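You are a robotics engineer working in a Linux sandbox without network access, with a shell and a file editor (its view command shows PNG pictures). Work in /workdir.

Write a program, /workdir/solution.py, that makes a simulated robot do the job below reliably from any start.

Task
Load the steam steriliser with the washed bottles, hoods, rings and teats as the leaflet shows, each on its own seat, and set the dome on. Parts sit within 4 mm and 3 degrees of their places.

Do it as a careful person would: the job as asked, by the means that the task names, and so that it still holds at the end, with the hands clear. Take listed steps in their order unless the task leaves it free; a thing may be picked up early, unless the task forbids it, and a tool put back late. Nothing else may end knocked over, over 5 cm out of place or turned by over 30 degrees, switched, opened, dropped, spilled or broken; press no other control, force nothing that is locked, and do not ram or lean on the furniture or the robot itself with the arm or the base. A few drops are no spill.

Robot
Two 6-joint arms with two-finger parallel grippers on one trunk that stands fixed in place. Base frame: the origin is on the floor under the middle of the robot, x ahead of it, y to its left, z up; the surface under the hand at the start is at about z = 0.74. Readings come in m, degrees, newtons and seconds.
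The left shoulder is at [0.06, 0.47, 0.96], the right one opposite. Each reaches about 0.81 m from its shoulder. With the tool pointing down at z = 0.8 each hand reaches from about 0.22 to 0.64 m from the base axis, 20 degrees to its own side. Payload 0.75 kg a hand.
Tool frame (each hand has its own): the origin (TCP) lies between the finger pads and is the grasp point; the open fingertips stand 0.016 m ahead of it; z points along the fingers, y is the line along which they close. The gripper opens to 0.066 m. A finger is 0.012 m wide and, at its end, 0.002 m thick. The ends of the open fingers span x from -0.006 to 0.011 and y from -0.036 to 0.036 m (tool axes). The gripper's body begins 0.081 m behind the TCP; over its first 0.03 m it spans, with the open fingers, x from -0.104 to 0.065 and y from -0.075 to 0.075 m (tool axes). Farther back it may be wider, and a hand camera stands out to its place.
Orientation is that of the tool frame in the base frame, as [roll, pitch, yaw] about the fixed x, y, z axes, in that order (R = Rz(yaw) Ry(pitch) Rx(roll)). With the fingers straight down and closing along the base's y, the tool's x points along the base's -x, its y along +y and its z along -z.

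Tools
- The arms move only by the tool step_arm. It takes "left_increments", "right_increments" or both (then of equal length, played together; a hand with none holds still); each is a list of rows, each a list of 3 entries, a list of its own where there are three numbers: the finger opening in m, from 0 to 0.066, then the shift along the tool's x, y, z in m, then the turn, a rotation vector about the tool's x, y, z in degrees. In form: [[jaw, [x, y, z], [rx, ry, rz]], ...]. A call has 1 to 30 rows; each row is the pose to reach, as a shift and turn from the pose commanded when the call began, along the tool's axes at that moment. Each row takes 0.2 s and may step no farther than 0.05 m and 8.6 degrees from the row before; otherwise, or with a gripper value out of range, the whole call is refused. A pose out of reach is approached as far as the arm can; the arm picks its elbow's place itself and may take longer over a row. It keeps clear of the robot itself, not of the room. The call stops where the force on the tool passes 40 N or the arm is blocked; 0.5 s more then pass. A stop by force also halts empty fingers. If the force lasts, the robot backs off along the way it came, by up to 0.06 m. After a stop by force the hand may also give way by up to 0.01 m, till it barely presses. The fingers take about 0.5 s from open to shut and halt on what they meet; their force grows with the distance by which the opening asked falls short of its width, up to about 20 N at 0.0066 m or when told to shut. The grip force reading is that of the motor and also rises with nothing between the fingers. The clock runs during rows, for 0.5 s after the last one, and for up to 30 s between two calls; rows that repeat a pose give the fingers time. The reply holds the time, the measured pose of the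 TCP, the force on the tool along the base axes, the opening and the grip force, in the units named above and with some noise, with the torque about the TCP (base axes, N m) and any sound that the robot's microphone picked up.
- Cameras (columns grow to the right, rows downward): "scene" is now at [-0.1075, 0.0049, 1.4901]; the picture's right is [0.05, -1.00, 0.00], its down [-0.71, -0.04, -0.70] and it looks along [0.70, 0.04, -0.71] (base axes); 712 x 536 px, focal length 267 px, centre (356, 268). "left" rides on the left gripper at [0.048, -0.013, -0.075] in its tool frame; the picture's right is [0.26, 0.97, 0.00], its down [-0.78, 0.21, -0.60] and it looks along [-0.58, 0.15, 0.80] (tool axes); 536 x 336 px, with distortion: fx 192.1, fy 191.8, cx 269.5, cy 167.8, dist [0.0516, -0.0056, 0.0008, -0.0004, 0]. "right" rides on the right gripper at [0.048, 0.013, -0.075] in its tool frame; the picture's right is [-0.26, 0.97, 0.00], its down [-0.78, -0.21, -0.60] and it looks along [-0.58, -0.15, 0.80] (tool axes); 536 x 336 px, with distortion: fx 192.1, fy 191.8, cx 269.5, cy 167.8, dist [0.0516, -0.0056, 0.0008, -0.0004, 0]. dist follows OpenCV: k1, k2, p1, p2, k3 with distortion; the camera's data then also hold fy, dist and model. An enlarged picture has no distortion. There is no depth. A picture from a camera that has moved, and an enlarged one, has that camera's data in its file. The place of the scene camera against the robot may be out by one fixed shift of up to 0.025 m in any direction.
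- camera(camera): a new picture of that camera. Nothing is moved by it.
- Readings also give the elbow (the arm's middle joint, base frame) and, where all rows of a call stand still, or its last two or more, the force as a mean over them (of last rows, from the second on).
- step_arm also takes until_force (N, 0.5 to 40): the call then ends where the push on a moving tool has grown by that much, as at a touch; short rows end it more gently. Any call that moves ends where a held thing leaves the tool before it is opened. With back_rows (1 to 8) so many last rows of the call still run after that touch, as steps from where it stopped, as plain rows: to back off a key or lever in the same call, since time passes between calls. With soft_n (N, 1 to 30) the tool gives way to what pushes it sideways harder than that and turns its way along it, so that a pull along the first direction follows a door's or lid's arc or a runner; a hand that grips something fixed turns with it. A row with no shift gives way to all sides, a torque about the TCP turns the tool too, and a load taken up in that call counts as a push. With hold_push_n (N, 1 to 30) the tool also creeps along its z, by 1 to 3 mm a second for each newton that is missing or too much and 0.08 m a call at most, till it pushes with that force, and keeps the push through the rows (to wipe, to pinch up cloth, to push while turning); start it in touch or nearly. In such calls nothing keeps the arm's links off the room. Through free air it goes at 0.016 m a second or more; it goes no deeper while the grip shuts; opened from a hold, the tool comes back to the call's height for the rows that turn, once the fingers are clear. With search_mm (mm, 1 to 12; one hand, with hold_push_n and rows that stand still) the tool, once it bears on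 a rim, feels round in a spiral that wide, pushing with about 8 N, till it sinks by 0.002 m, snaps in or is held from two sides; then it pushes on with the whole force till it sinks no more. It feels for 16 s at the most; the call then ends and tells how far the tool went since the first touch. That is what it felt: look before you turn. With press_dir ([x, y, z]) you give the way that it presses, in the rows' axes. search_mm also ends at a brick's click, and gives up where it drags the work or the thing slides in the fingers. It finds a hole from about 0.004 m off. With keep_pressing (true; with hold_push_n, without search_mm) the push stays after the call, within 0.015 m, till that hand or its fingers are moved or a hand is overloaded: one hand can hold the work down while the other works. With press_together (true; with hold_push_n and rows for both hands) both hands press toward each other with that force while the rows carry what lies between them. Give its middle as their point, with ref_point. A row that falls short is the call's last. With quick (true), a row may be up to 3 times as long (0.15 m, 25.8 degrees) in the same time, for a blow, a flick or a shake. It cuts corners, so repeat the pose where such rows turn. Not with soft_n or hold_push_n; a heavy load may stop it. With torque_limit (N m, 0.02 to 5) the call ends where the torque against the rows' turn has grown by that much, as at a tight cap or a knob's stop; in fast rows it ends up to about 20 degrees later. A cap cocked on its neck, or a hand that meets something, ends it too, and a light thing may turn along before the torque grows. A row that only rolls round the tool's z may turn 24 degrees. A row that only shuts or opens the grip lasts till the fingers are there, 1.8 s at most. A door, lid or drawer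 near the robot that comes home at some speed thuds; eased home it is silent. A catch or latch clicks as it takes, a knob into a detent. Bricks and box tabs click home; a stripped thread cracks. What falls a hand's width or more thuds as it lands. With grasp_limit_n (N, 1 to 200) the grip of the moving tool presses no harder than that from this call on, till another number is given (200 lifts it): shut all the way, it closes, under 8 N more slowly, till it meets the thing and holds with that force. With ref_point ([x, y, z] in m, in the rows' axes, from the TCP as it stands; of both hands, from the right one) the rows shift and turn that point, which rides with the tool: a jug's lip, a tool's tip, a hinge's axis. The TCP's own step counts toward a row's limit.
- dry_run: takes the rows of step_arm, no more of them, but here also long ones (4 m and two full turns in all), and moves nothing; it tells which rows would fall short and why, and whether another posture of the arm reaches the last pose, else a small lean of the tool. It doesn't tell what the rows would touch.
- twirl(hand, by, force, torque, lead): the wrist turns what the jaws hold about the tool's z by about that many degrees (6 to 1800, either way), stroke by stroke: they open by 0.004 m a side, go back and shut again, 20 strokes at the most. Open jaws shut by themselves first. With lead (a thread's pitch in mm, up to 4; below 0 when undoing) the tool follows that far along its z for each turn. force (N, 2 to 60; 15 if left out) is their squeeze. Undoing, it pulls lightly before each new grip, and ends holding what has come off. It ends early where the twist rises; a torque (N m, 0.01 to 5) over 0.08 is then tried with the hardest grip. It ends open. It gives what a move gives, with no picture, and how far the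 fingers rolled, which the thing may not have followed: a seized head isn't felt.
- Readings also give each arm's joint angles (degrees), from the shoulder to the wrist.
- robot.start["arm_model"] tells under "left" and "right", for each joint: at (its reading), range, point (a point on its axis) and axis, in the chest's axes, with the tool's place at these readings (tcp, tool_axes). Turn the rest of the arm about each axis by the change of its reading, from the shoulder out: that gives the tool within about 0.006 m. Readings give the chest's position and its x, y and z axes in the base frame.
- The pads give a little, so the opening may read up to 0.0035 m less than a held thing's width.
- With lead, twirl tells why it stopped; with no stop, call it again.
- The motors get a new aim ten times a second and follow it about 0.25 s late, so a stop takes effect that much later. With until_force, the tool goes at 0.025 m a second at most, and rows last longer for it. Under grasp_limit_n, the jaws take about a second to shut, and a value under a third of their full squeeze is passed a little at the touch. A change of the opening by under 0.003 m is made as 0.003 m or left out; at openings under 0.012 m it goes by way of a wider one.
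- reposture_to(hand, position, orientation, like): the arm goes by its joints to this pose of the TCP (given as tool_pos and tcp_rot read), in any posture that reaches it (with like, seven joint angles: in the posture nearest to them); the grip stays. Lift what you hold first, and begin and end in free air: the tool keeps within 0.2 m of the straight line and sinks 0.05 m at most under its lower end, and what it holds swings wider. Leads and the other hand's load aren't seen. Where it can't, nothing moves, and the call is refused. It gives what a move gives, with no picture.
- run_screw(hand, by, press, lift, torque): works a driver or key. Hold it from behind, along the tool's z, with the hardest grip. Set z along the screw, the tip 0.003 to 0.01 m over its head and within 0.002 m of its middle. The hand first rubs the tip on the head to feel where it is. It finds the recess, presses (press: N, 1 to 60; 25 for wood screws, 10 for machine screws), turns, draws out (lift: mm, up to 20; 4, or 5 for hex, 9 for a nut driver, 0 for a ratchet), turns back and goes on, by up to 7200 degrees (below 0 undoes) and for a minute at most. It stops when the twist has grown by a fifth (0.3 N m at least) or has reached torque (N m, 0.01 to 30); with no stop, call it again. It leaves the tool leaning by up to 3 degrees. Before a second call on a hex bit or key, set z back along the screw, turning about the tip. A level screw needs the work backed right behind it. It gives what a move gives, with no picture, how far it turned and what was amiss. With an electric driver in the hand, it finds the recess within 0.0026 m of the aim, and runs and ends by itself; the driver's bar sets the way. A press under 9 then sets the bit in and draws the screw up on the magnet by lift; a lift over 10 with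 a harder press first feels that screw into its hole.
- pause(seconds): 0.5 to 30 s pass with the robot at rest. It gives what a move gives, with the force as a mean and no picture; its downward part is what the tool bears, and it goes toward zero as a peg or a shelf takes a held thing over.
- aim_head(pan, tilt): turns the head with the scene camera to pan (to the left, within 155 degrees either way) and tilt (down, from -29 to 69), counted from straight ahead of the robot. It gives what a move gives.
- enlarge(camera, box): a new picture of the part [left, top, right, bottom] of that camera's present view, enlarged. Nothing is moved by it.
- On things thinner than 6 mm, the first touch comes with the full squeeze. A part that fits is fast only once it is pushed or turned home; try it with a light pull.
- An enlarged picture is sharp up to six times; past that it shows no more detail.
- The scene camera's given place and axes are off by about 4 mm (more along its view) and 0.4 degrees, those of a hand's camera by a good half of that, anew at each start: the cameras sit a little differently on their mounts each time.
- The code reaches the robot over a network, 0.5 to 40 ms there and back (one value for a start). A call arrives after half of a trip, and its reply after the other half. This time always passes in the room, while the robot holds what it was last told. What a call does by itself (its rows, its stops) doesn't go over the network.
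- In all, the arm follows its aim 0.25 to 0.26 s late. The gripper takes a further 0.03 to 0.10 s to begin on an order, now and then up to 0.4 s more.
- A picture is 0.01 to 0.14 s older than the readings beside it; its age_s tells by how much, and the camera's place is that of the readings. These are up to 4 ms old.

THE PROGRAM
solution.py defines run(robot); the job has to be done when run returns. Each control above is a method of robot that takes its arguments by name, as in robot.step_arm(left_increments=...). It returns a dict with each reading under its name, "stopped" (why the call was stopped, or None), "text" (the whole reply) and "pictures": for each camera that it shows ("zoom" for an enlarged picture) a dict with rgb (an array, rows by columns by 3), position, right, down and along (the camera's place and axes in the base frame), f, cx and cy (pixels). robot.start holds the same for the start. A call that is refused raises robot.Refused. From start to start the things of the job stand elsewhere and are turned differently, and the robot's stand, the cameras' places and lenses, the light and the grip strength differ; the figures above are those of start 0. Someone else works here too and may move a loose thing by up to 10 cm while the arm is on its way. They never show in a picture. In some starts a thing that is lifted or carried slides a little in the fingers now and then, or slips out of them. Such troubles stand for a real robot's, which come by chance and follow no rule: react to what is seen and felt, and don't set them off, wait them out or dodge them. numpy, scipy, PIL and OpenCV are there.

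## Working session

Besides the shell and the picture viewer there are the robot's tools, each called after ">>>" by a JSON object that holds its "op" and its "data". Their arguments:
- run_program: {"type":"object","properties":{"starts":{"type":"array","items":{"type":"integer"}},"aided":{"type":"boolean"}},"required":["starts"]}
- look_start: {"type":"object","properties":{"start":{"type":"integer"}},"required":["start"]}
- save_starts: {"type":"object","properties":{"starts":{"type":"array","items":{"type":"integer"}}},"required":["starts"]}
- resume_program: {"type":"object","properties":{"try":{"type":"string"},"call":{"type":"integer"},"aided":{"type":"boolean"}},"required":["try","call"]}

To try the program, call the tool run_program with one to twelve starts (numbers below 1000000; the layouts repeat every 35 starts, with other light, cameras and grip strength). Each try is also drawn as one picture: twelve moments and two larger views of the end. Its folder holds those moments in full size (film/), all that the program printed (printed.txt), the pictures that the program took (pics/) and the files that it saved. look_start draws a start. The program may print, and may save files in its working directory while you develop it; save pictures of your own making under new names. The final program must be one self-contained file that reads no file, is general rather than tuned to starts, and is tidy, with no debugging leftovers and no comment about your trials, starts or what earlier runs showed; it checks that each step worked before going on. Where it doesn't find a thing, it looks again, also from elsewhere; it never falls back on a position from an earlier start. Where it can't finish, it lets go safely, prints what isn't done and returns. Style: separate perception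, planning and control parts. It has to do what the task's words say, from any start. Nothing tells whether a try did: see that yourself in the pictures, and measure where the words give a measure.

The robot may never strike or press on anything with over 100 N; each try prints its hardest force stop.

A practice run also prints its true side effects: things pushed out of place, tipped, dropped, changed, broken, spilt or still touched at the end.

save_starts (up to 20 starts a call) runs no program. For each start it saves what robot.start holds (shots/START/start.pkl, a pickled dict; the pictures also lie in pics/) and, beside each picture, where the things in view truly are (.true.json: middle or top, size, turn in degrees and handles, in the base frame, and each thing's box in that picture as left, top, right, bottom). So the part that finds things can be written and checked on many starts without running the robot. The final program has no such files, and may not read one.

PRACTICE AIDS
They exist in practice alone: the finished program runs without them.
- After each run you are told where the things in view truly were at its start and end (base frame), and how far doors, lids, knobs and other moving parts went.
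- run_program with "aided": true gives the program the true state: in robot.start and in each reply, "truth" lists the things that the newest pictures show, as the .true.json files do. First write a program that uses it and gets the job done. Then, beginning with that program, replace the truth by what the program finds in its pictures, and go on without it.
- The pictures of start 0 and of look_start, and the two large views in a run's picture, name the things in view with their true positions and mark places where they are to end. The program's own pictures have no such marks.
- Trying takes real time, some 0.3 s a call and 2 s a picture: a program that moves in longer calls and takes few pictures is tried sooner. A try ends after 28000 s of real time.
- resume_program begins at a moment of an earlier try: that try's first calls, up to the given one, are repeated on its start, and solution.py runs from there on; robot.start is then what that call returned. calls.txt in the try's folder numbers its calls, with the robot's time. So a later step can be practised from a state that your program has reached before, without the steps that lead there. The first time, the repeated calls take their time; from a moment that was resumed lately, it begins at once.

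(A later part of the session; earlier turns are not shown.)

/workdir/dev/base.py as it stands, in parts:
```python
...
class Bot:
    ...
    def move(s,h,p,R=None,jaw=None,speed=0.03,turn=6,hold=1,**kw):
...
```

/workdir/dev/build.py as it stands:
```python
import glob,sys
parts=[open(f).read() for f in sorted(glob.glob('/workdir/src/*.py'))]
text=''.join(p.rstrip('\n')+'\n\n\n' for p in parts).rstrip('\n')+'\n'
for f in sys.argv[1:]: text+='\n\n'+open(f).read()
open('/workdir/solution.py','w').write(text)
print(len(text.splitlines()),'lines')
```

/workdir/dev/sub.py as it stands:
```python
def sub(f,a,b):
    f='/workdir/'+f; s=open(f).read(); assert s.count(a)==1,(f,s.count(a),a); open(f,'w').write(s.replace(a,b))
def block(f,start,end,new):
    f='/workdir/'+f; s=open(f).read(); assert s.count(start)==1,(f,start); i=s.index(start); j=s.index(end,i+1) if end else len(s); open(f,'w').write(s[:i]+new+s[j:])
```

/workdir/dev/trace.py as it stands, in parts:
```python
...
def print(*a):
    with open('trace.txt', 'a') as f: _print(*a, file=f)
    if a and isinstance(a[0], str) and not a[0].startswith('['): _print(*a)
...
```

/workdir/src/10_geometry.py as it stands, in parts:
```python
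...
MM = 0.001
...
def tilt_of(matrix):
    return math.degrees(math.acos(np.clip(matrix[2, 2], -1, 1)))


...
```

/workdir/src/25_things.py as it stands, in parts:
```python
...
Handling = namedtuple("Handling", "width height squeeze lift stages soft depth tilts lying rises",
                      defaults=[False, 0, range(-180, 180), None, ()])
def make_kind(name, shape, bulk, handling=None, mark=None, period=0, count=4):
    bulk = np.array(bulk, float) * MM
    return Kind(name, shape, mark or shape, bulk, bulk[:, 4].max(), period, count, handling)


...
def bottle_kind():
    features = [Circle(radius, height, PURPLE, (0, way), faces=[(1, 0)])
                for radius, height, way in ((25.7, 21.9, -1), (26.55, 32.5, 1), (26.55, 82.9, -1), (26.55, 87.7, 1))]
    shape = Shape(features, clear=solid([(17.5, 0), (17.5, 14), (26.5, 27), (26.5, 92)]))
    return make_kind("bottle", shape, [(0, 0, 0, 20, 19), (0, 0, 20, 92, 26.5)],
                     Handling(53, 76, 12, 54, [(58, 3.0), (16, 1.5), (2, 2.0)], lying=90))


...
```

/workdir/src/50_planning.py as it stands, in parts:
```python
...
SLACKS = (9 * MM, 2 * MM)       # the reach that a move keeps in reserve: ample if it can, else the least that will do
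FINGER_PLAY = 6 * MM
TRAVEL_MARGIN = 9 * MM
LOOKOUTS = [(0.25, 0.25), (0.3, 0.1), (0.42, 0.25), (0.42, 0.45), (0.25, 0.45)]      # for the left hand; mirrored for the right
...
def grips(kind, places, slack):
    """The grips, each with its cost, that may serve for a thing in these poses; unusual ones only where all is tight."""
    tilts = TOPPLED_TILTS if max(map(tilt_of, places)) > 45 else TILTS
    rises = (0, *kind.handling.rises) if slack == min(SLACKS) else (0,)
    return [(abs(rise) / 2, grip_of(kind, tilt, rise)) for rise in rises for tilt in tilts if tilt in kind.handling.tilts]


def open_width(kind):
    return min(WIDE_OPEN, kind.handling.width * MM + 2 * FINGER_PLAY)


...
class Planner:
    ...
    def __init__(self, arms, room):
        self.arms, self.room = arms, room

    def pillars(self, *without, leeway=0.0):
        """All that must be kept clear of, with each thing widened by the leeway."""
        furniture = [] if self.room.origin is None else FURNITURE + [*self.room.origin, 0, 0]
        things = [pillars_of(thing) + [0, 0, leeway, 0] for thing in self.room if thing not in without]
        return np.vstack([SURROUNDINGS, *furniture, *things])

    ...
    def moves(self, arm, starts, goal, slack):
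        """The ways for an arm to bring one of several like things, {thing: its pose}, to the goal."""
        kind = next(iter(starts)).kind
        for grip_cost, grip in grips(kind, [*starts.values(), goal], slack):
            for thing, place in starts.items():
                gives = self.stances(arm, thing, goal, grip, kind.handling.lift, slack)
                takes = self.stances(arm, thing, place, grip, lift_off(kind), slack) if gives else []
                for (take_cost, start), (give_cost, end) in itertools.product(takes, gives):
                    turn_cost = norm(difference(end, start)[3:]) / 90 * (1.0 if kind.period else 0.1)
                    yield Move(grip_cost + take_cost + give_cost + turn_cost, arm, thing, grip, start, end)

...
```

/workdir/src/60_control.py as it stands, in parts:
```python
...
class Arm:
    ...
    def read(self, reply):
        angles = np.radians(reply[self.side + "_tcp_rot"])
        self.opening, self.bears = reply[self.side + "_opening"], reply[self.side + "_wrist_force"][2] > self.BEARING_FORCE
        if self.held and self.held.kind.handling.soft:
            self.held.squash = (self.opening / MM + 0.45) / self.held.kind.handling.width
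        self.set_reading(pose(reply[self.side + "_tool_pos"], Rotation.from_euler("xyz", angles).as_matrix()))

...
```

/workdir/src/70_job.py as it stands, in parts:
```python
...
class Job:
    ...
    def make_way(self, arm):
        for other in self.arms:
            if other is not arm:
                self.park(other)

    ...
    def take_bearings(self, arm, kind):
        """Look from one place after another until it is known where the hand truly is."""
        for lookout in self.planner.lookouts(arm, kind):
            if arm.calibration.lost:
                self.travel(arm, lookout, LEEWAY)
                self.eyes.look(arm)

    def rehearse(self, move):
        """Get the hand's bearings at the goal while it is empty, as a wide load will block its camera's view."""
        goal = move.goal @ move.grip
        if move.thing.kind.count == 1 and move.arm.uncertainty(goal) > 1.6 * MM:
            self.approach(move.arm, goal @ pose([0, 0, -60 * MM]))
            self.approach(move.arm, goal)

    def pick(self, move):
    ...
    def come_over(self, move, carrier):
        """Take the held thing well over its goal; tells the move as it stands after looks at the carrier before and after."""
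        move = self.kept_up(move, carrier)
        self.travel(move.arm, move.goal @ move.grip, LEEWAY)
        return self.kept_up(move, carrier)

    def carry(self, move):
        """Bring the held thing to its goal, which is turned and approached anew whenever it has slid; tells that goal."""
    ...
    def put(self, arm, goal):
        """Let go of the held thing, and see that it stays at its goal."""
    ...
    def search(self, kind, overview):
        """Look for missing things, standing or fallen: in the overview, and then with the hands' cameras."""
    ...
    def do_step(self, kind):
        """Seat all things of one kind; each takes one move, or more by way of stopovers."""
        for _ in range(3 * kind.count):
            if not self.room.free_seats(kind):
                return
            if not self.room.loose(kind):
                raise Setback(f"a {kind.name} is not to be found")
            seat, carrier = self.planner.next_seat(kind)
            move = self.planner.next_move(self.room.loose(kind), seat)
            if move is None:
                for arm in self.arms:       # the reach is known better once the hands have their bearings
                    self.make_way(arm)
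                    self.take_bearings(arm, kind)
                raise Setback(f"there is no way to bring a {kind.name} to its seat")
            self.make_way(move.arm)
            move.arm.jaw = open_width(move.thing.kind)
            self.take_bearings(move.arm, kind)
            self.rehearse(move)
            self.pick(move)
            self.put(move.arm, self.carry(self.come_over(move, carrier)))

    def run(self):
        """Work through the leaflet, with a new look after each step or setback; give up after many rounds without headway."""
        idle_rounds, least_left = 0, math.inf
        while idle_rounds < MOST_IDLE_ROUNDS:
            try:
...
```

```bash
cd /workdir && cat > dev/o18.py <<'EOF'
import glob,re,collections,numpy as np
S=collections.defaultdict(list); N=collections.Counter()
for f in sorted(glob.glob('/workdir/runs/0[345]*/trace.txt')):
    if int(f.split('/')[3][:3])<32: continue
    key=None
    for l in open(f):
        m=re.search(r'PICK (\w+) (\w+) tilt (\d+)',l)
        if m: key=(m[1],int(m[3])); N[key]+=1
        m=re.search(r'(inhand|refit) (\w+) .*?(True|False) .*?sup ([\d.]+)',l)
        if m and key and m[2]==key[0]:
            sups=[float(x) for x in re.findall(r'sup ([\d.]+)',l)]
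            S[key].append((max(sups),f.split('/')[3],l[:14]))
for k in sorted(S):
    v=np.array([s[0] for s in S[k]])
    print(k,'picks',N[k],'n',len(v),'min %.2f p2 %.2f p10 %.2f med %.2f'%(v.min(),np.percentile(v,2),np.percentile(v,10),np.median(v)),'low',int((v<0.5).sum()), sorted(S[k])[:2] if v.min()<.5 else '')
EOF
python3 dev/o18.py; grep -n -A12 "^Handling\|^class Handling" src/25_things.py
```

```text
('bottle', 0) picks 3 n 9 min 0.42 p2 0.42 p10 0.42 med 0.51 low 4 [(0.42, '047_start148', '[194 275s]   r'), (0.42, '047_start148', '[212 298s]   i')]
('bottle', 10) picks 14 n 102 min 0.63 p2 0.63 p10 0.69 med 0.74 low 0 
('bottle', 20) picks 88 n 564 min 0.56 p2 0.73 p10 0.76 med 0.82 low 0 
('bottle', 30) picks 34 n 226 min 0.75 p2 0.76 p10 0.79 med 0.86 low 0 
('bottle', 37) picks 21 n 149 min 0.76 p2 0.78 p10 0.79 med 0.86 low 0 
('bottle', 59) picks 2 n 14 min 0.72 p2 0.73 p10 0.77 med 0.86 low 0 
('bottle', 90) picks 1 n 7 min 0.68 p2 0.68 p10 0.69 med 0.80 low 0 
('dome', 20) picks 10 n 202 min 0.67 p2 0.75 p10 0.79 med 0.92 low 0 
('dome', 30) picks 12 n 220 min 0.51 p2 0.62 p10 0.80 med 0.92 low 0 
('dome', 37) picks 2 n 48 min 0.56 p2 0.58 p10 0.73 med 0.89 low 0 
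('dome', 44) picks 7 n 110 min 0.43 p2 0.52 p10 0.71 med 0.85 low 2 [(0.43, '035_start119', '[710 904s]   r'), (0.47, '047_start146', '[725 881s]   r')]
('dome', 50) picks 2 n 40 min 0.63 p2 0.66 p10 0.79 med 0.86 low 0 
('dome', 56) picks 17 n 322 min 0.44 p2 0.57 p10 0.74 med 0.91 low 1 [(0.44, '034_start21', '[914 1168s]   '), (0.53, '034_start126', '[900 1112s]   ')]
('hood', 0) picks 4 n 20 min 0.62 p2 0.62 p10 0.65 med 0.71 low 0 
('hood', 10) picks 30 n 154 min 0.16 p2 0.55 p10 0.65 med 0.76 low 3 [(0.16, '045_start128', '[121 194s]   i'), (0.32, '045_start128', '[77 132s]   in')]
('hood', 20) picks 30 n 137 min 0.53 p2 0.63 p10 0.73 med 0.82 low 0 
('hood', 30) picks 58 n 305 min 0.00 p2 0.62 p10 0.73 med 0.81 low 6 [(0.0, '045_start125', '[230 367s]   r'), (0.02, '045_start125', '[178 302s]   r')]
('hood', 37) picks 24 n 130 min 0.50 p2 0.63 p10 0.71 med 0.81 low 0 
('hood', 44) picks 12 n 47 min 0.43 p2 0.43 p10 0.60 med 0.84 low 3 [(0.43, '046_start143', '[150 240s]   r'), (0.43, '046_start143', '[156 248s]   r')]
('hood', 50) picks 22 n 103 min 0.30 p2 0.38 p10 0.57 med 0.80 low 3 [(0.3, '042_start122', '[145 241s]   r'), (0.36, '042_start122', '[124 215s]   r')]
('hood', 56) picks 36 n 187 min 0.06 p2 0.33 p10 0.67 med 0.82 low 6 [(0.06, '042_start121', '[130 235s]   r'), (0.23, '042_start121', '[117 221s]   r')]
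('hood', 59) picks 12 n 57 min 0.24 p2 0.26 p10 0.35 med 0.58 low 21 [(0.24, '046_start141', '[268 446s]   i'), (0.26, '046_start141', '[224 382s]   i')]
('hood', 90) picks 2 n 9 min 0.71 p2 0.71 p10 0.73 med 0.81 low 0 
('hood', 105) picks 1 n 6 min 0.67 p2 0.68 p10 0.71 med 0.81 low 0 
('hood', 120) picks 2 n 12 min 0.89 p2 0.89 p10 0.91 med 0.96 low 0 
('hood', 135) picks 1 n 4 min 0.36 p2 0.39 p10 0.52 med 0.91 low 1 [(0.36, '045_start130', '[69 158s]   in'), (0.9, '045_start130', '[59 143s]   re')]
('rack', 0) picks 6 n 9 min 0.37 p2 0.37 p10 0.39 med 0.39 low 6 [(0.37, '036_start57', '[364 513s]   r'), (0.39, '036_start57', '[304 433s]   r')]
('rack', 10) picks 1 n 4 min 0.68 p2 0.69 p10 0.71 med 0.78 low 0 
('rack', 20) picks 12 n 79 min 0.67 p2 0.69 p10 0.71 med 0.78 low 0 
('rack', 30) picks 13 n 77 min 0.71 p2 0.72 p10 0.73 med 0.77 low 0 
('rack', 37) picks 9 n 73 min 0.63 p2 0.64 p10 0.66 med 0.74 low 0 
('rack', 44) picks 6 n 45 min 0.65 p2 0.66 p10 0.66 med 0.69 low 0 
('rack', 50) picks 2 n 15 min 0.55 p2 0.55 p10 0.55 med 0.63 low 0 
('rack', 56) picks 6 n 41 min 0.45 p2 0.46 p10 0.47 med 0.55 low 8 [(0.45, '034_start91', '[288 405s]   i'), (0.46, '034_start91', '[286 403s]   i')]
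('ring', 0) picks 43 n 235 min 0.70 p2 0.76 p10 0.80 med 0.88 low 0 
('ring', 10) picks 62 n 325 min 0.64 p2 0.68 p10 0.72 med 0.90 low 0 
('ring', 20) picks 10 n 54 min 0.00 p2 0.70 p10 0.74 med 0.89 low 1 [(0.0, '035_start161', '[467 635s]   r'), (0.7, '034_start21', '[495 661s]   i')]
('ring', 30) picks 17 n 64 min 0.00 p2 0.00 p10 0.23 med 0.92 low 7 [(0.0, '038_start90', '[590 796s]   r'), (0.0, '038_start90', '[604 815s]   r')]
('ring', 37) picks 15 n 88 min 0.82 p2 0.85 p10 0.90 med 0.96 low 0 
('ring', 44) picks 4 n 12 min 0.83 p2 0.83 p10 0.84 med 0.94 low 0 
('ring', 50) picks 15 n 82 min 0.73 p2 0.77 p10 0.80 med 0.87 low 0 
('teat', 0) picks 67 n 383 min 0.00 p2 0.68 p10 0.72 med 0.82 low 3 [(0.0, '039_start106', '[198 300s]   r'), (0.01, '039_start106', '[193 286s]   r')]
('teat', 10) picks 37 n 198 min 0.15 p2 0.48 p10 0.76 med 0.89 low 5 [(0.15, '039_start106', '[183 260s]   r'), (0.38, '034_start126', '[644 833s]   i')]
('teat', 20) picks 25 n 142 min 0.38 p2 0.41 p10 0.77 med 0.88 low 4 [(0.38, '034_start21', '[717 939s]   i'), (0.41, '034_start21', '[745 977s]   i')]
('teat', 30) picks 18 n 106 min 0.40 p2 0.43 p10 0.57 med 0.89 low 6 [(0.4, '034_start126', '[557 726s]   i'), (0.42, '034_start21', '[683 898s]   r')]
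('teat', 37) picks 8 n 47 min 0.68 p2 0.79 p10 0.87 med 0.91 low 0 
('teat', 44) picks 2 n 7 min 0.88 p2 0.88 p10 0.90 med 0.95 low 0 
('teat', 56) picks 4 n 12 min 0.66 p2 0.69 p10 0.78 med 0.84 low 0 
('teat', 59) picks 1 n 6 min 0.72 p2 0.73 p10 0.77 med 0.85 low 0 
('teat', 75) picks 1 n 6 min 0.64 p2 0.65 p10 0.67 med 0.84 low 0 
('teat', 90) picks 1 n 6 min 0.69 p2 0.70 p10 0.73 med 0.80 low 0 
22:Handling = namedtuple("Handling", "width height squeeze lift stages soft depth tilts lying rises",
23-                      defaults=[False, 0, range(-180, 180), None, ()])
24-
25-
26-def make_kind(name, shape, bulk, handling=None, mark=None, period=0, count=4):
27-    bulk = np.array(bulk, float) * MM
28-    return Kind(name, shape, mark or shape, bulk, bulk[:, 4].max(), period, count, handling)
29-
30-
31-def bulk_points(kind):
32-    """Points over the ends of a thing's cylinders."""
33-    return np.concatenate([revolve(share * radius, z, 2 * np.pi * spread(2 * np.pi * share * radius, 10 * MM)) + [x, y, 0]
34-                           for x, y, *ends, radius in kind.bulk for z in ends
```

```bash
cd /workdir && sed -n 1,108p src/25_things.py; cat dev/p3.py; grep -h "PICK rack" runs/03[67]_start57/trace.txt | cut -c1-110
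```

```text
# =====================================================================================
# The things of the job (mm, from each thing's foot)
# =====================================================================================

TABLE = 0.74
TABLE_TOP = np.array([-0.22, -0.48, 0.25, 0.52])        # x0, y0, x1, y1 of the part that is in use, from the room's origin
TRAY_FLOOR, TRAY_HALF = 4.0, 157.0
FLOOR = 60.2                    # the steriliser's floor
FLANGE = FLOOR + 98.0           # the ledge on its post
PADS = [polar(71.43, angle)[:2] for angle in range(0, 360, 90)]
PEGS = [polar(71.43, angle)[:2] for angle in range(45, 360, 90)]
DISCS = [polar(63, angle)[:2] for angle in range(0, 360, 90)]
COLLARS = [polar(65, angle)[:2] for angle in range(45, 360, 90)]

# shape: all edges; mark: the round ones, to search by; bulk: cylinders (x, y, z0, z1, r) to keep clear of;
# radius: of its footprint; period: the turn after which it looks the same (0 if round).
Kind = namedtuple("Kind", "name shape mark bulk radius period count handling")
# width, height: where the fingers take it; squeeze: N; lift: how far it must rise to be free of its seat;
# stages: (height over the seat, sideways tolerance) at which it is lined up on the way down; soft: it gives in a grip;
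# depth: how much deeper than usual it goes between the fingers; tilts: those at which the hand clears it and sees it;
# lying: the tilt at which it rests on its side, if it can; rises: how much higher it may be taken in a tight spot.
Handling = namedtuple("Handling", "width height squeeze lift stages soft depth tilts lying rises",
                      defaults=[False, 0, range(-180, 180), None, ()])


def make_kind(name, shape, bulk, handling=None, mark=None, period=0, count=4):
    bulk = np.array(bulk, float) * MM
    return Kind(name, shape, mark or shape, bulk, bulk[:, 4].max(), period, count, handling)


def bulk_points(kind):
    """Points over the ends of a thing's cylinders."""
    return np.concatenate([revolve(share * radius, z, 2 * np.pi * spread(2 * np.pi * share * radius, 10 * MM)) + [x, y, 0]
                           for x, y, *ends, radius in kind.bulk for z in ends
                           for share in np.linspace(0, 1, 2 + int(radius / 0.012))])


def leanings(kind):
    """Rotations near which a thing may end after a fall: level, askew, and on its side or head if it can topple."""
    toppled = [(45, 45), (kind.handling.lying, 20), (135, 36), (160, 60), (180, 360)] if kind.handling.lying else []
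    return [rot(polar(tilt, way)) for tilt, step in [(0, 360), (22, 60), *toppled] for way in range(0, 360, step)]


def resting(kind, rotation, spot):
    """The pose in which a thing that is turned so rests on a spot."""
    points = bulk_points(kind) @ rotation.T
    return pose(spot - [*points.mean(0)[:2], points[:, 2].min()], rotation)


def tray_kind():
    floor = [(0, 0, 0, TRAY_FLOOR, 1.3 * TRAY_HALF)]
    lip = [(*(rot([0, 0, turn]) @ [TRAY_HALF, along, 0])[:2], 0, 11, 5)
           for turn in range(0, 360, 90) for along in range(-152, 153, 8)]
    pegs = [(112, y, 0, 34, 6) for y in range(-111, 112, 74)]
    return make_kind("tray", Shape([Block([(158.4, 0), (159.6, 11)], SLATE, 6)]), floor + lip + pegs, period=90, count=1)


def steriliser_kind():
    pad = [(0, 0), (20.38, 0), (20.38, 5.1), (17.3, 8.1), (0, 8.1)]
    peg = [(0, 0), (13.44, 0), (13.44, 7.2), (4.85, 20.5), (3.9, 50), (0, 50)]
    post = [(0, 0), (8.8, 0), (8.8, 85.7), (19.83, 96), (19.83, 98), (0, 98)]
    turned = [([(r, FLOOR + z) for r, z in profile], centre)
              for profile, centres in ((pad, PADS), (peg, PEGS), (post, [(0, 0)])) for centre in centres]
    rim = [Circle(111.97, FLOOR + 8, BRIGHT, spacing=6), Circle(107.07, FLOOR + 8, BRIGHT, (-1, 0), spacing=6)]
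    features = [*rim, Block([(6, FLANGE), (6, FLOOR + 120), (3, FLOOR + 125)], GREEN, 1.5),
                *(Circle(20.5 + 10.61 * i, FLOOR, LINE, spacing=6) for i in range(8)),
                *(Lathe(profile, GREEN, centre) for profile, centre in turned)]
    opaque = [*solid([(107.07, FLOOR), (107.07, FLOOR + 8)], hollow=True), *solid([(6, FLANGE), (6, 180)]),
              *solid([(110, 0), (110, FLOOR - 1)]), *(row for profile, centre in turned for row in solid(profile, centre))]
    bulk = [(0, 0, 0, FLOOR + 8, 116), (0, 0, FLOOR, 185, 8.8), (0, 0, FLOOR, FLANGE, 20),
            *((*centre, FLOOR, FLOOR + 50, 5) for centre in PEGS), *((*centre, FLOOR, FLOOR + 15, 12) for centre in PEGS)]
    mark = Shape([Circle(107.07, FLOOR + 8, WHITE, (-1, 0)), rim[0], Lathe(turned[-1][0], GREEN)])
    return make_kind("steriliser", Shape(features, opaque), bulk, mark=mark, period=90, count=1)


def rack_kind():
    plate = [(0, 0), (90, 0), (90, 4), (0, 4)]
    disc = [(0, 4), (17.9, 4), (17.9, 9), (15.1, 12), (0, 12)]
    collar = [(13, 4), (15.93, 4), (15.93, 9.6), (12, 9.6), (12, 4), (13, 4)]
    features = [Lathe(plate, GREEN, spacing=5), Block([(11.9, 4), (11.9, 45)], DARK), Block([(6.7, 45), (6.7, 45.01)], DARK),
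                *(Lathe(disc, WHITE, centre) for centre in DISCS), *(Lathe(collar, WHITE, centre) for centre in COLLARS)]
    opaque = [*solid(plate), *solid([(12, 4), (12, 44)]), *(row for centre in DISCS for row in solid(disc, centre))]
    bulk = [(0, 0, 0, 4, 90), (0, 0, 4, 45, 14), *((*centre, 4, 12, 18) for centre in DISCS),
            *((*centre, 4, 9.7, 16) for centre in COLLARS)]
    handling = Handling(23.8, 32, 200, 29, [(34, 1.2), (12, 1.0), (2, 2.0)], tilts=range(57))
    return make_kind("rack", Shape(features, opaque), bulk, handling, Shape(features[:1]), period=90, count=1)


def dome_kind():
    band = [(104, 0), (105.8, 0), (105.8, 14), (102.8, 14), (102.8, 0), (104, 0)]
    knob = [(0, 160), (13.65, 160), (16.7, 184), (15, 187), (0, 187)]
    shape = Shape([Lathe(band, GREEN, spacing=6), Lathe(knob, GREEN, spacing=2)], solid(knob))
    stages = [(160, 3.0), (110, 2.0), (96, 1.2), (52, 1.5), (12, 1.5), (2, 2.5)]
    bulk = [(0, 0, 0, 160, 106), (0, 0, 160, 187, 16.9)]
    return make_kind("dome", shape, bulk, Handling(32, 175, 200, 152, stages, depth=5, tilts=range(57)), count=1)


def hood_kind():
    near, far, above, below = (1, 0), (-1, 0.01), (0, 1), (0, -1)
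    band = [Circle(radius, height, PURPLE, outward, faces=faces) for radius, height, outward, *faces in (
        (24.7, 0, (1, -1), near, above), (24.7, 8.8, (-1, 1), near, above), (24.7, 0, (1, -1), far, below),
        (22.1, 0, (-1, -1), near, below), (22.1, 8.8, (-1, 1), far, below), (24.7, 8.8, (1, 1), near, below))]
    faint = [Circle(24.7, 8.8, LILAC, (1, 1), 6, [far, above]), Circle(22.1, 8.8, LILAC, (-1, 0), 6, [far, above])]
    shape = Shape(band + faint, clear=solid([(24.7, 0), (23.5, 30), (14, 47)]))
    handling = Handling(49, 22, 10, 9, [(11, 1.5), (1.5, 2.3)], tilts=[*range(-180, -60), *range(180)], lying=106)
    return make_kind("hood", shape, [(0, 0, 0, 36, 25), (0, 0, 36, 47, 20)], handling, Shape(band))


# offline plan on a synthetic room with the steriliser at x,y
exec(open('/workdir/dev/common.py').read())
class R: pass
R.start=pickle.load(open('/workdir/shots/21/start.pkl','rb'))
def make_room(sx,sy,dome=(0.11,-0.365)):
    room=Room(); room.origin=np.array([sx,sy])
    def add(k,dx,dy,z=0): room.append(Thing(k,upright([sx+dx,sy+dy,TABLE+z])))
    add(STERILISER,0,0); add(TRAY,0.005,0.305); add(DOME,*dome); add(RACK,-0.08,-0.235)
    for k,dx in ((RING,-0.039),(TEAT,-0.107),(BOTTLE,0.117),(HOOD,0.035)):
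        for dy in (0.194,0.268,0.342,0.416): add(k,dx,dy,0.004)
    return room
def plan(sx,sy,verbose=True):
    room=make_room(sx,sy); arms=[Arm(R,s) for s in SIDES]; P=Planner(arms,room); out=[]
    while room.undone():
        kind=room.undone()[0][0]; t0=time.time(); seat=P.next_seat(kind)[0]
        m=P.next_move(room.loose(kind),seat)
        if m is None:
            out.append(kind.name[:2].upper()+'!')
            if verbose: print('NONE',kind.name,seat[:2,3])
            t=room.loose(kind)[0]; t.local=seat; room.settle(t); continue
        hand=hand_points(m.arm.side,open_width(kind))
        cl=[clearances(apply(p@m.grip,hand),np.zeros(len(hand)),P.pillars(m.thing)).min()*1000 for p in (m.start,m.goal)]
        out.append('%s%s%.0f'%(kind.name[:2],m.arm.side[0].upper(),180-tilt_of(m.grip)))
        if verbose: print('  ',kind.name,m.arm.side,'cost %.2f tilt %.0f'%(m.cost,180-tilt_of(m.grip)),'yaws %.0f %.0f'%(bearing(m.start[:3,0]),bearing(m.goal[:3,0])),'clear',np.round(cl,1),'stretch %.3f %.3f'%tuple(m.arm.chain.stretch(p@m.grip) for p in (m.start,m.goal)),'t %.1f'%(time.time()-t0), m.start[:2,3], m.goal[:2,3])
        m.thing.local=m.goal; room.settle(m.thing)
    print(sx,sy,' '.join(out),flush=True)
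if __name__=='__main__' and len(sys.argv)>1:
    for a in sys.argv[1:]: plan(*map(float,a.split(',')),verbose=len(sys.argv)==2)
[277 381s] PICK rack left tilt 30 yaws -90 -90 (0.289 -0.142 0.740) -> (0.371 0.093 0.898)
[299 423s] PICK rack left tilt 0 yaws -1 -0 (0.232 -0.090 0.740) -> (0.371 0.093 0.898)
[314 442s] PICK rack left tilt 0 yaws -1 -0 (0.232 -0.090 0.740) -> (0.371 0.093 0.898)
[329 461s] PICK rack left tilt 0 yaws -1 -0 (0.232 -0.090 0.740) -> (0.371 0.093 0.898)
[344 481s] PICK rack left tilt 0 yaws -1 -0 (0.232 -0.090 0.740) -> (0.371 0.093 0.898)
[359 501s] PICK rack left tilt 0 yaws -1 -0 (0.232 -0.090 0.740) -> (0.371 0.093 0.898)
[374 521s] PICK rack left tilt 0 yaws -1 -1 (0.232 -0.090 0.740) -> (0.371 0.093 0.898)
[301 423s] PICK rack left tilt 30 yaws -90 -90 (0.289 -0.142 0.740) -> (0.371 0.093 0.898)
```

```bash
cd /workdir && cp -r src old/src_ctx14a && cat > /tmp/e1.py <<'EOF'
exec(open('/workdir/dev/sub.py').read())
sub('src/25_things.py','''    return make_kind("bottle", shape, [(0, 0, 0, 20, 19), (0, 0, 20, 92, 26.5)],
                     Handling(53, 76, 12, 54, [(58, 3.0), (16, 1.5), (2, 2.0)], lying=90))
''','''    aslant = [*range(-180, -5), *range(5, 180)]     # its bands hardly show to a camera that looks along its axis
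    return make_kind("bottle", shape, [(0, 0, 0, 20, 19), (0, 0, 20, 92, 26.5)],
                     Handling(53, 76, 12, 54, [(58, 3.0), (16, 1.5), (2, 2.0)], tilts=aslant, lying=90))
''')
sub('src/50_planning.py','''FINGER_PLAY = 6 * MM
''','''FAILURE_COST = 0.2      # is added to a grip each time that it fails, so that a new attempt sees the thing from elsewhere
FINGER_PLAY = 6 * MM
''')
sub('src/50_planning.py','''        self.arms, self.room = arms, room

    def pillars(''','''        self.arms, self.room = arms, room
        self.failures = Counter()       # by kind of thing and tilt of the hand

    def note_failure(self, move):
        self.failures[move.thing.kind.name, round(tilt_of(move.grip))] += 1

    def pillars(''')
sub('src/50_planning.py','''        for grip_cost, grip in grips(kind, [*starts.values(), goal], slack):
''','''        for grip_cost, grip in grips(kind, [*starts.values(), goal], slack):
            grip_cost += FAILURE_COST * self.failures[kind.name, round(tilt_of(grip))]
''')
sub('src/70_job.py','''            self.make_way(move.arm)
            move.arm.jaw = open_width(move.thing.kind)
            self.take_bearings(move.arm, kind)
            self.rehearse(move)
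            self.pick(move)
            self.put(move.arm, self.carry(self.come_over(move, carrier)))
''','''            self.make_way(move.arm)
            move.arm.jaw = open_width(move.thing.kind)
            self.take_bearings(move.arm, kind)
            self.rehearse(move)
            try:
                self.pick(move)
                self.put(move.arm, self.carry(self.come_over(move, carrier)))
            except Setback:
                self.planner.note_failure(move)
                raise
''')
EOF
python3 /tmp/e1.py && python3 dev/build.py && grep -h "truly, at the start" -r runs/*/printed.txt 2>/dev/null | head -1; (timeout 550 python3 dev/p3.py 0.376,0.05 0.376,0.1 0.376,0.15 0.426,0.05 0.426,0.1 > /tmp/pa.txt 2>&1 & timeout 550 python3 dev/p3.py 0.426,0.15 0.476,0.05 0.476,0.1 0.476,0.15 0.476,0.0 > /tmp/pb.txt 2>&1; wait); cat /tmp/pa.txt /tmp/pb.txt
```

```text
1988 lines
0.376 0.05 hoL56 hoL20 hoL37 hoL44 boL20 boL20 boL20 boL20 raR30 riL10 riL20 riL10 riL10 teL20 teL0 teL0 teL0 doR44
0.376 0.1 hoL10 hoL20 hoL37 hoL37 boL10 boL20 boL20 boL20 raL30 riL0 riL0 riL10 riL0 teL0 teL0 teL0 teL0 doR56
0.376 0.15 hoL20 hoL20 hoL30 hoL37 boL10 boL20 boL20 boL20 raL20 riL0 riL0 riL10 riL0 teL0 teL0 teL0 teL0 doR20 doL30
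0.426 0.05 hoL56 hoL44 hoL30 hoL20 boL30 boL30 boL20 boL20 raR37 riL37 riL30 riL10 riL10 teL20 teL10 teL10 teL0 doR50
0.426 0.1 hoL56 hoL20 hoL30 hoL37 boL20 boL20 boL20 boL20 raL37 riL10 riL20 riL10 riL0 teL30 teL0 teL0 teL0 doR56
0.426 0.15 hoL10 hoL20 hoL30 hoL30 boL10 boL20 boL20 boL10 raL30 riL0 riL0 riL0 riL10 teL0 teL0 teL0 teL0 doR20 doL30
0.476 0.05 hoL56 hoL50 hoL30 hoL30 boL30 boL30 boL30 boL20 raR44 riL37 riL37 riL10 riL10 teL30 teL20 teL20 teL0 doR56
0.476 0.1 hoL56 hoL44 hoL30 hoL30 boL30 boL30 boL20 boL20 raR56 riL37 riL30 riL10 riL10 teL20 teL10 teL10 teL0 doR20 doL44
0.476 0.15 hoL56 hoL20 hoL30 hoL30 boL20 boL20 boL20 boL20 raL30 riL10 riL10 riL0 riL10 teL30 teL10 teL0 teL0 doR30 doL30
0.476 0.0 hoL56 hoL50 hoL30 hoL30 boL44 boL37 boL37 boL20 raR44 riL50 riL50 riL10 riL20 teL37 teL30 teL20 teL10 doR50
```

>>> {"op": "run_program", "data": {"starts": [62,153]}}

```text
start 62: the program ran to its end; ended at 855 s after 686 calls; force stops 0; side effects: none; picture: runs/051_start62/film.png
truly, at the start (base frame, m): steam steriliser middle [0.376, 0.15, 0.832], turned -90.0 degrees; purple washed hood middle [0.411, 0.566, 0.767], turned -90.0 degrees; purple washed ring middle [0.337, 0.566, 0.754], turned -90.0 degrees; purple washed bottle middle [0.493, 0.492, 0.79], turned 90.0 degrees; amber teat middle [0.269, 0.566, 0.765], turned -90.0 degrees; purple washed hood middle [0.411, 0.492, 0.767], turned -90.0 degrees; purple washed ring middle [0.337, 0.492, 0.754], turned -90.0 degrees; amber teat middle [0.269, 0.492, 0.765], turned -90.0 degrees; purple washed bottle middle [0.493, 0.566, 0.79], turned 90.0 degrees; purple washed bottle middle [0.493, 0.418, 0.79], turned 90.0 degrees; purple washed hood middle [0.411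, 0.418, 0.767], turned -90.0 degrees; purple washed ring middle [0.337, 0.418, 0.754], turned -90.0 degrees; upper rack middle [0.288, -0.096, 0.762], turned -86.0 degrees; amber teat middle [0.269, 0.418, 0.765], turned -90.0 degrees; purple washed bottle middle [0.493, 0.344, 0.79], turned 90.0 degrees; purple washed hood middle [0.411, 0.344, 0.767], turned -90.0 degrees
truly, at the end (base frame, m): steam steriliser middle [0.376, 0.15, 0.832], turned -90.0 degrees; purple washed ring middle [0.375, 0.214, 0.912], turned -109.0 degrees; purple washed bottle middle [0.325, 0.1, 0.846], turned 41.0 degrees; amber teat middle [0.421, 0.198, 0.925], turned 115.0 degrees; purple washed hood middle [0.377, 0.079, 0.823], turned 25.0 degrees; purple washed ring middle [0.438, 0.151, 0.912], turned -99.0 degrees; amber teat middle [0.329, 0.195, 0.925], turned -144.0 degrees; purple washed bottle middle [0.325, 0.2, 0.846], turned 40.0 degrees; purple washed ring middle [0.376, 0.089, 0.912], turned -165.0 degrees; upper rack middle [0.376, 0.151, 0.921], turned -90.0 degrees; amber teat middle [0.33, 0.105, 0.925], turned -29.0 degrees; purple washed hood middle [0.305, 0.151, 0.823], turned -40.0 degrees; steriliser dome middle [0.376, 0.151, 0.893], turned -63.0 degrees; purple washed ring middle [0.313, 0.15, 0.912], turned -24.0 degrees; amber teat middle [0.421, 0.106, 0.925], turned -25.0 degrees; drying tray middle [0.381, 0.455, 0.757], turned -90.0 degrees
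The steriliser is loaded and its dome is on.

start 153: the program ran to its end; ended at 871 s after 686 calls; force stops 0; side effects: none; picture: runs/051_start153/film.png
truly, at the start (base frame, m): steam steriliser middle [0.476, 0.1, 0.832], turned -90.0 degrees; purple washed hood middle [0.511, 0.516, 0.767], turned -90.0 degrees; purple washed ring middle [0.437, 0.516, 0.754], turned -90.0 degrees; purple washed bottle middle [0.593, 0.442, 0.79], turned 90.0 degrees; amber teat middle [0.369, 0.516, 0.765], turned -90.0 degrees; purple washed hood middle [0.511, 0.442, 0.767], turned -90.0 degrees; purple washed ring middle [0.437, 0.442, 0.754], turned -90.0 degrees; amber teat middle [0.369, 0.442, 0.765], turned -90.0 degrees; purple washed bottle middle [0.593, 0.516, 0.79], turned 90.0 degrees; purple washed bottle middle [0.593, 0.368, 0.79], turned 90.0 degrees; purple washed hood middle [0.511, 0.368, 0.767], turned -90.0 degrees; purple washed ring middle [0.437, 0.368, 0.754], turned -90.0 degrees; upper rack middle [0.396, -0.135, 0.762], turned -90.0 degrees; amber teat middle [0.369, 0.368, 0.765], turned -90.0 degrees; purple washed bottle middle [0.593, 0.294, 0.79], turned 90.0 degrees; purple washed hood middle [0.511, 0.294, 0.767], turned -90.0 degrees
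truly, at the end (base frame, m): steam steriliser middle [0.476, 0.1, 0.832], turned -90.0 degrees; purple washed ring middle [0.413, 0.1, 0.912], turned 170.0 degrees; amber teat middle [0.429, 0.144, 0.925], turned -69.0 degrees; purple washed hood middle [0.476, 0.029, 0.823], turned -55.0 degrees; purple washed ring middle [0.476, 0.163, 0.912], turned -164.0 degrees; amber teat middle [0.521, 0.147, 0.925], turned -150.0 degrees; purple washed bottle middle [0.426, 0.05, 0.846], turned 130.0 degrees; purple washed ring middle [0.477, 0.037, 0.912], turned 35.0 degrees; upper rack middle [0.476, 0.1, 0.921], turned -89.0 degrees; amber teat middle [0.522, 0.054, 0.925], turned -84.0 degrees; purple washed bottle middle [0.427, 0.151, 0.846], turned 80.0 degrees; purple washed hood middle [0.405, 0.101, 0.823], turned -40.0 degrees; steriliser dome middle [0.477, 0.101, 0.893], turned -58.0 degrees; purple washed ring middle [0.538, 0.1, 0.912], turned -85.0 degrees; amber teat middle [0.43, 0.054, 0.925], turned -99.0 degrees
The steriliser is loaded and its dome is on.
```

>>> {"op": "run_program", "data": {"starts": [30,31,32,33,34]}}

```text
start 30: the program ran to its end; ended at 880 s after 666 calls; force stops 0; side effects: none; picture: runs/052_start30/film.png
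truly, at the start (base frame, m): steam steriliser middle [0.376, 0.15, 0.832], turned -90.0 degrees; purple washed hood middle [0.411, 0.566, 0.767], turned -90.0 degrees; purple washed ring middle [0.347, 0.571, 0.754], turned 173.0 degrees; purple washed bottle middle [0.493, 0.492, 0.79], turned 90.0 degrees; amber teat middle [0.269, 0.566, 0.765], turned -90.0 degrees; purple washed hood middle [0.411, 0.492, 0.767], turned -90.0 degrees; purple washed ring middle [0.337, 0.492, 0.754], turned -90.0 degrees; amber teat middle [0.269, 0.492, 0.765], turned -90.0 degrees; purple washed bottle middle [0.493, 0.566, 0.79], turned 90.0 degrees; purple washed bottle middle [0.493, 0.418, 0.79], turned 90.0 degrees; purple washed hood middle [0.411, 0.418, 0.767], turned -90.0 degrees; purple washed ring middle [0.337, 0.418, 0.754], turned -90.0 degrees; upper rack middle [0.296, -0.085, 0.762], turned -90.0 degrees; amber teat middle [0.269, 0.418, 0.765], turned -90.0 degrees; purple washed bottle middle [0.493, 0.344, 0.79], turned 90.0 degrees; purple washed hood middle [0.411, 0.344, 0.767], turned -90.0 degrees
truly, at the end (base frame, m): steam steriliser middle [0.376, 0.15, 0.832], turned -90.0 degrees; purple washed hood middle [0.377, 0.079, 0.823], turned 26.0 degrees; purple washed ring middle [0.314, 0.15, 0.912], turned 31.0 degrees; amber teat middle [0.421, 0.196, 0.925], turned -164.0 degrees; purple washed ring middle [0.376, 0.088, 0.912], turned -79.0 degrees; amber teat middle [0.423, 0.105, 0.925], turned -63.0 degrees; purple washed bottle middle [0.325, 0.202, 0.846], turned 40.0 degrees; purple washed bottle middle [0.325, 0.098, 0.846], turned 40.0 degrees; purple washed hood middle [0.305, 0.15, 0.823], turned -44.0 degrees; purple washed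 ring middle [0.44, 0.151, 0.912], turned 176.0 degrees; upper rack middle [0.376, 0.15, 0.921], turned -89.0 degrees; amber teat middle [0.331, 0.103, 0.925], turned -149.0 degrees; steriliser dome middle [0.376, 0.15, 0.893], turned -67.0 degrees; purple washed ring middle [0.376, 0.213, 0.912], turned -109.0 degrees; amber teat middle [0.33, 0.195, 0.925], turned -64.0 degrees; drying tray middle [0.381, 0.455, 0.757], turned -90.0 degrees
The steriliser is loaded and its dome is on.

start 31: the program ran to its end; ended at 890 s after 698 calls; force stops 0; side effects: none; picture: runs/052_start31/film.png
truly, at the start (base frame, m): steam steriliser middle [0.426, 0.15, 0.832], turned -90.0 degrees; purple washed hood middle [0.453, 0.554, 0.767], turned -90.0 degrees; purple washed ring middle [0.368, 0.561, 0.754], turned -85.0 degrees; purple washed bottle middle [0.535, 0.48, 0.79], turned 90.0 degrees; amber teat middle [0.311, 0.553, 0.765], turned -90.0 degrees; purple washed hood middle [0.453, 0.48, 0.767], turned -90.0 degrees; purple washed ring middle [0.379, 0.48, 0.754], turned -90.0 degrees; amber teat middle [0.311, 0.479, 0.765], turned -90.0 degrees; purple washed bottle middle [0.535, 0.554, 0.79], turned 90.0 degrees; purple washed bottle middle [0.535, 0.406, 0.79], turned 90.0 degrees; purple washed hood middle [0.453, 0.406, 0.767], turned -90.0 degrees; purple washed ring middle [0.379, 0.406, 0.754], turned -90.0 degrees; upper rack middle [0.338, -0.099, 0.762], turned -85.0 degrees; amber teat middle [0.311, 0.405, 0.765], turned -90.0 degrees; purple washed bottle middle [0.535, 0.332, 0.79], turned 90.0 degrees; purple washed hood middle [0.453, 0.332, 0.767], turned -90.0 degrees
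truly, at the end (base frame, m): steam steriliser middle [0.426, 0.15, 0.832], turned -90.0 degrees; purple washed ring middle [0.362, 0.151, 0.912], turned 90.0 degrees; purple washed bottle middle [0.375, 0.099, 0.846], turned 130.0 degrees; amber teat middle [0.379, 0.197, 0.925], turned -80.0 degrees; purple washed hood middle [0.426, 0.079, 0.823], turned -148.0 degrees; purple washed ring middle [0.488, 0.15, 0.912], turned -100.0 degrees; amber teat middle [0.471, 0.105, 0.925], turned -55.0 degrees; purple washed bottle middle [0.374, 0.201, 0.846], turned 65.0 degrees; purple washed ring middle [0.425, 0.088, 0.912], turned -167.0 degrees; upper rack middle [0.425, 0.151, 0.921], turned -90.0 degrees; amber teat middle [0.471, 0.196, 0.925], turned -120.0 degrees; purple washed hood middle [0.354, 0.15, 0.823], turned -36.0 degrees; steriliser dome middle [0.427, 0.151, 0.893], turned -63.0 degrees; purple washed ring middle [0.426, 0.213, 0.912], turned 0.0 degrees; amber teat middle [0.38, 0.104, 0.925], turned -115.0 degrees; drying tray middle [0.423, 0.443, 0.757], turned -90.0 degrees
Setback: a loose thing is not seen where it was, and may be in the way.
The steriliser is loaded and its dome is on.

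start 32: the program ran to its end; ended at 1014 s after 800 calls; force stops 0; side effects: none; picture: runs/052_start32/film.png
truly, at the start (base frame, m): steam steriliser middle [0.526, 0.1, 0.832], turned -90.0 degrees; purple washed hood middle [0.547, 0.514, 0.767], turned -86.0 degrees; purple washed ring middle [0.473, 0.509, 0.754], turned -86.0 degrees; purple washed bottle middle [0.634, 0.445, 0.79], turned 94.0 degrees; amber teat middle [0.405, 0.504, 0.765], turned -86.0 degrees; purple washed hood middle [0.552, 0.44, 0.767], turned -86.0 degrees; purple washed ring middle [0.478, 0.435, 0.754], turned -86.0 degrees; amber teat middle [0.41, 0.431, 0.765], turned -86.0 degrees; purple washed bottle middle [0.629, 0.519, 0.79], turned 94.0 degrees; purple washed bottle middle [0.638, 0.371, 0.79], turned 94.0 degrees; purple washed hood middle [0.557, 0.366, 0.767], turned -86.0 degrees; purple washed ring middle [0.483, 0.361, 0.754], turned -86.0 degrees; upper rack middle [0.446, -0.135, 0.762], turned -90.0 degrees; amber teat middle [0.415, 0.357, 0.765], turned -86.0 degrees; purple washed bottle middle [0.643, 0.298, 0.79], turned 94.0 degrees; purple washed hood middle [0.561, 0.292, 0.767], turned -86.0 degrees
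truly, at the end (base frame, m): steam steriliser middle [0.526, 0.1, 0.832], turned -90.0 degrees; purple washed ring middle [0.589, 0.099, 0.912], turned -81.0 degrees; amber teat middle [0.479, 0.145, 0.925], turned -56.0 degrees; purple washed hood middle [0.526, 0.028, 0.823], turned -59.0 degrees; purple washed ring middle [0.527, 0.036, 0.912], turned 35.0 degrees; amber teat middle [0.572, 0.146, 0.925], turned -172.0 degrees; purple washed bottle middle [0.475, 0.049, 0.846], turned 119.0 degrees; purple washed ring middle [0.524, 0.163, 0.912], turned -84.0 degrees; upper rack middle [0.526, 0.1, 0.921], turned -89.0 degrees; amber teat middle [0.572, 0.055, 0.925], turned -120.0 degrees; purple washed bottle middle [0.474, 0.15, 0.846], turned 75.0 degrees; purple washed hood middle [0.455, 0.101, 0.823], turned -41.0 degrees; steriliser dome middle [0.525, 0.099, 0.893], turned -61.0 degrees; purple washed ring middle [0.461, 0.1, 0.912], turned -100.0 degrees; amber teat middle [0.479, 0.053, 0.925], turned -76.0 degrees
Setback: a loose thing is not seen where it was, and may be in the way.
The steriliser is loaded and its dome is on.

start 33: the program ran to its end; ended at 883 s after 694 calls; force stops 0; side effects: none; picture: runs/052_start33/film.png
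truly, at the start (base frame, m): steam steriliser middle [0.476, 0.1, 0.832], turned -90.0 degrees; purple washed hood middle [0.511, 0.516, 0.767], turned -90.0 degrees; purple washed ring middle [0.437, 0.516, 0.754], turned -90.0 degrees; purple washed bottle middle [0.593, 0.442, 0.79], turned 90.0 degrees; amber teat middle [0.369, 0.516, 0.765], turned -90.0 degrees; purple washed hood middle [0.511, 0.442, 0.767], turned -90.0 degrees; purple washed ring middle [0.437, 0.442, 0.754], turned -90.0 degrees; amber teat middle [0.369, 0.442, 0.765], turned -90.0 degrees; purple washed bottle middle [0.593, 0.516, 0.79], turned 90.0 degrees; purple washed bottle middle [0.593, 0.368, 0.79], turned 90.0 degrees; purple washed hood middle [0.511, 0.368, 0.767], turned -90.0 degrees; purple washed ring middle [0.437, 0.368, 0.754], turned -90.0 degrees; upper rack middle [0.396, -0.135, 0.762], turned -90.0 degrees; amber teat middle [0.369, 0.368, 0.765], turned -90.0 degrees; purple washed bottle middle [0.593, 0.294, 0.79], turned 90.0 degrees; purple washed hood middle [0.511, 0.294, 0.767], turned -90.0 degrees
truly, at the end (base frame, m): steam steriliser middle [0.476, 0.1, 0.832], turned -90.0 degrees; purple washed ring middle [0.413, 0.1, 0.912], turned 171.0 degrees; amber teat middle [0.432, 0.145, 0.925], turned -70.0 degrees; purple washed hood middle [0.477, 0.028, 0.823], turned -59.0 degrees; purple washed ring middle [0.477, 0.162, 0.912], turned -160.0 degrees; amber teat middle [0.522, 0.146, 0.925], turned -90.0 degrees; purple washed bottle middle [0.425, 0.05, 0.846], turned 130.0 degrees; purple washed ring middle [0.475, 0.036, 0.912], turned 31.0 degrees; upper rack middle [0.477, 0.099, 0.921], turned -90.0 degrees; amber teat middle [0.522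, 0.053, 0.925], turned -125.0 degrees; purple washed bottle middle [0.425, 0.151, 0.846], turned 80.0 degrees; purple washed hood middle [0.404, 0.099, 0.823], turned -42.0 degrees; steriliser dome middle [0.476, 0.099, 0.893], turned -66.0 degrees; purple washed ring middle [0.539, 0.099, 0.912], turned -85.0 degrees; amber teat middle [0.429, 0.054, 0.925], turned -95.0 degrees
The steriliser is loaded and its dome is on.

start 34: the program ran to its end; ended at 889 s after 689 calls; force stops 0; side effects: none; picture: runs/052_start34/film.png
truly, at the start (base frame, m): steam steriliser middle [0.426, 0.15, 0.832], turned -90.0 degrees; purple washed hood middle [0.461, 0.566, 0.767], turned -90.0 degrees; purple washed ring middle [0.387, 0.566, 0.754], turned -90.0 degrees; purple washed bottle middle [0.543, 0.492, 0.79], turned 90.0 degrees; amber teat middle [0.319, 0.566, 0.765], turned -90.0 degrees; purple washed hood middle [0.461, 0.492, 0.767], turned -90.0 degrees; purple washed ring middle [0.387, 0.492, 0.754], turned -90.0 degrees; amber teat middle [0.319, 0.492, 0.765], turned -90.0 degrees; purple washed bottle middle [0.543, 0.566, 0.79], turned 90.0 degrees; purple washed bottle middle [0.543, 0.418, 0.79], turned 90.0 degrees; purple washed hood middle [0.461, 0.418, 0.767], turned -90.0 degrees; purple washed ring middle [0.387, 0.418, 0.754], turned -90.0 degrees; upper rack middle [0.34, -0.092, 0.762], turned -92.0 degrees; amber teat middle [0.319, 0.418, 0.765], turned -90.0 degrees; purple washed bottle middle [0.543, 0.344, 0.79], turned 90.0 degrees; purple washed hood middle [0.461, 0.344, 0.767], turned -90.0 degrees
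truly, at the end (base frame, m): steam steriliser middle [0.426, 0.15, 0.832], turned -90.0 degrees; purple washed ring middle [0.428, 0.214, 0.912], turned -110.0 degrees; purple washed bottle middle [0.376, 0.1, 0.846], turned 130.0 degrees; amber teat middle [0.381, 0.196, 0.925], turned -81.0 degrees; purple washed hood middle [0.426, 0.077, 0.823], turned 20.0 degrees; purple washed ring middle [0.489, 0.149, 0.912], turned -101.0 degrees; amber teat middle [0.47, 0.103, 0.925], turned -57.0 degrees; purple washed bottle middle [0.375, 0.202, 0.846], turned 65.0 degrees; purple washed ring middle [0.425, 0.086, 0.912], turned -166.0 degrees; upper rack middle [0.426, 0.15, 0.921], turned -91.0 degrees; amber teat middle [0.472, 0.196, 0.925], turned -121.0 degrees; purple washed hood middle [0.356, 0.15, 0.823], turned -40.0 degrees; steriliser dome middle [0.428, 0.15, 0.893], turned -58.0 degrees; purple washed ring middle [0.362, 0.151, 0.912], turned -26.0 degrees; amber teat middle [0.379, 0.105, 0.925], turned -112.0 degrees; drying tray middle [0.431, 0.455, 0.757], turned -90.0 degrees
The steriliser is loaded and its dome is on.
```

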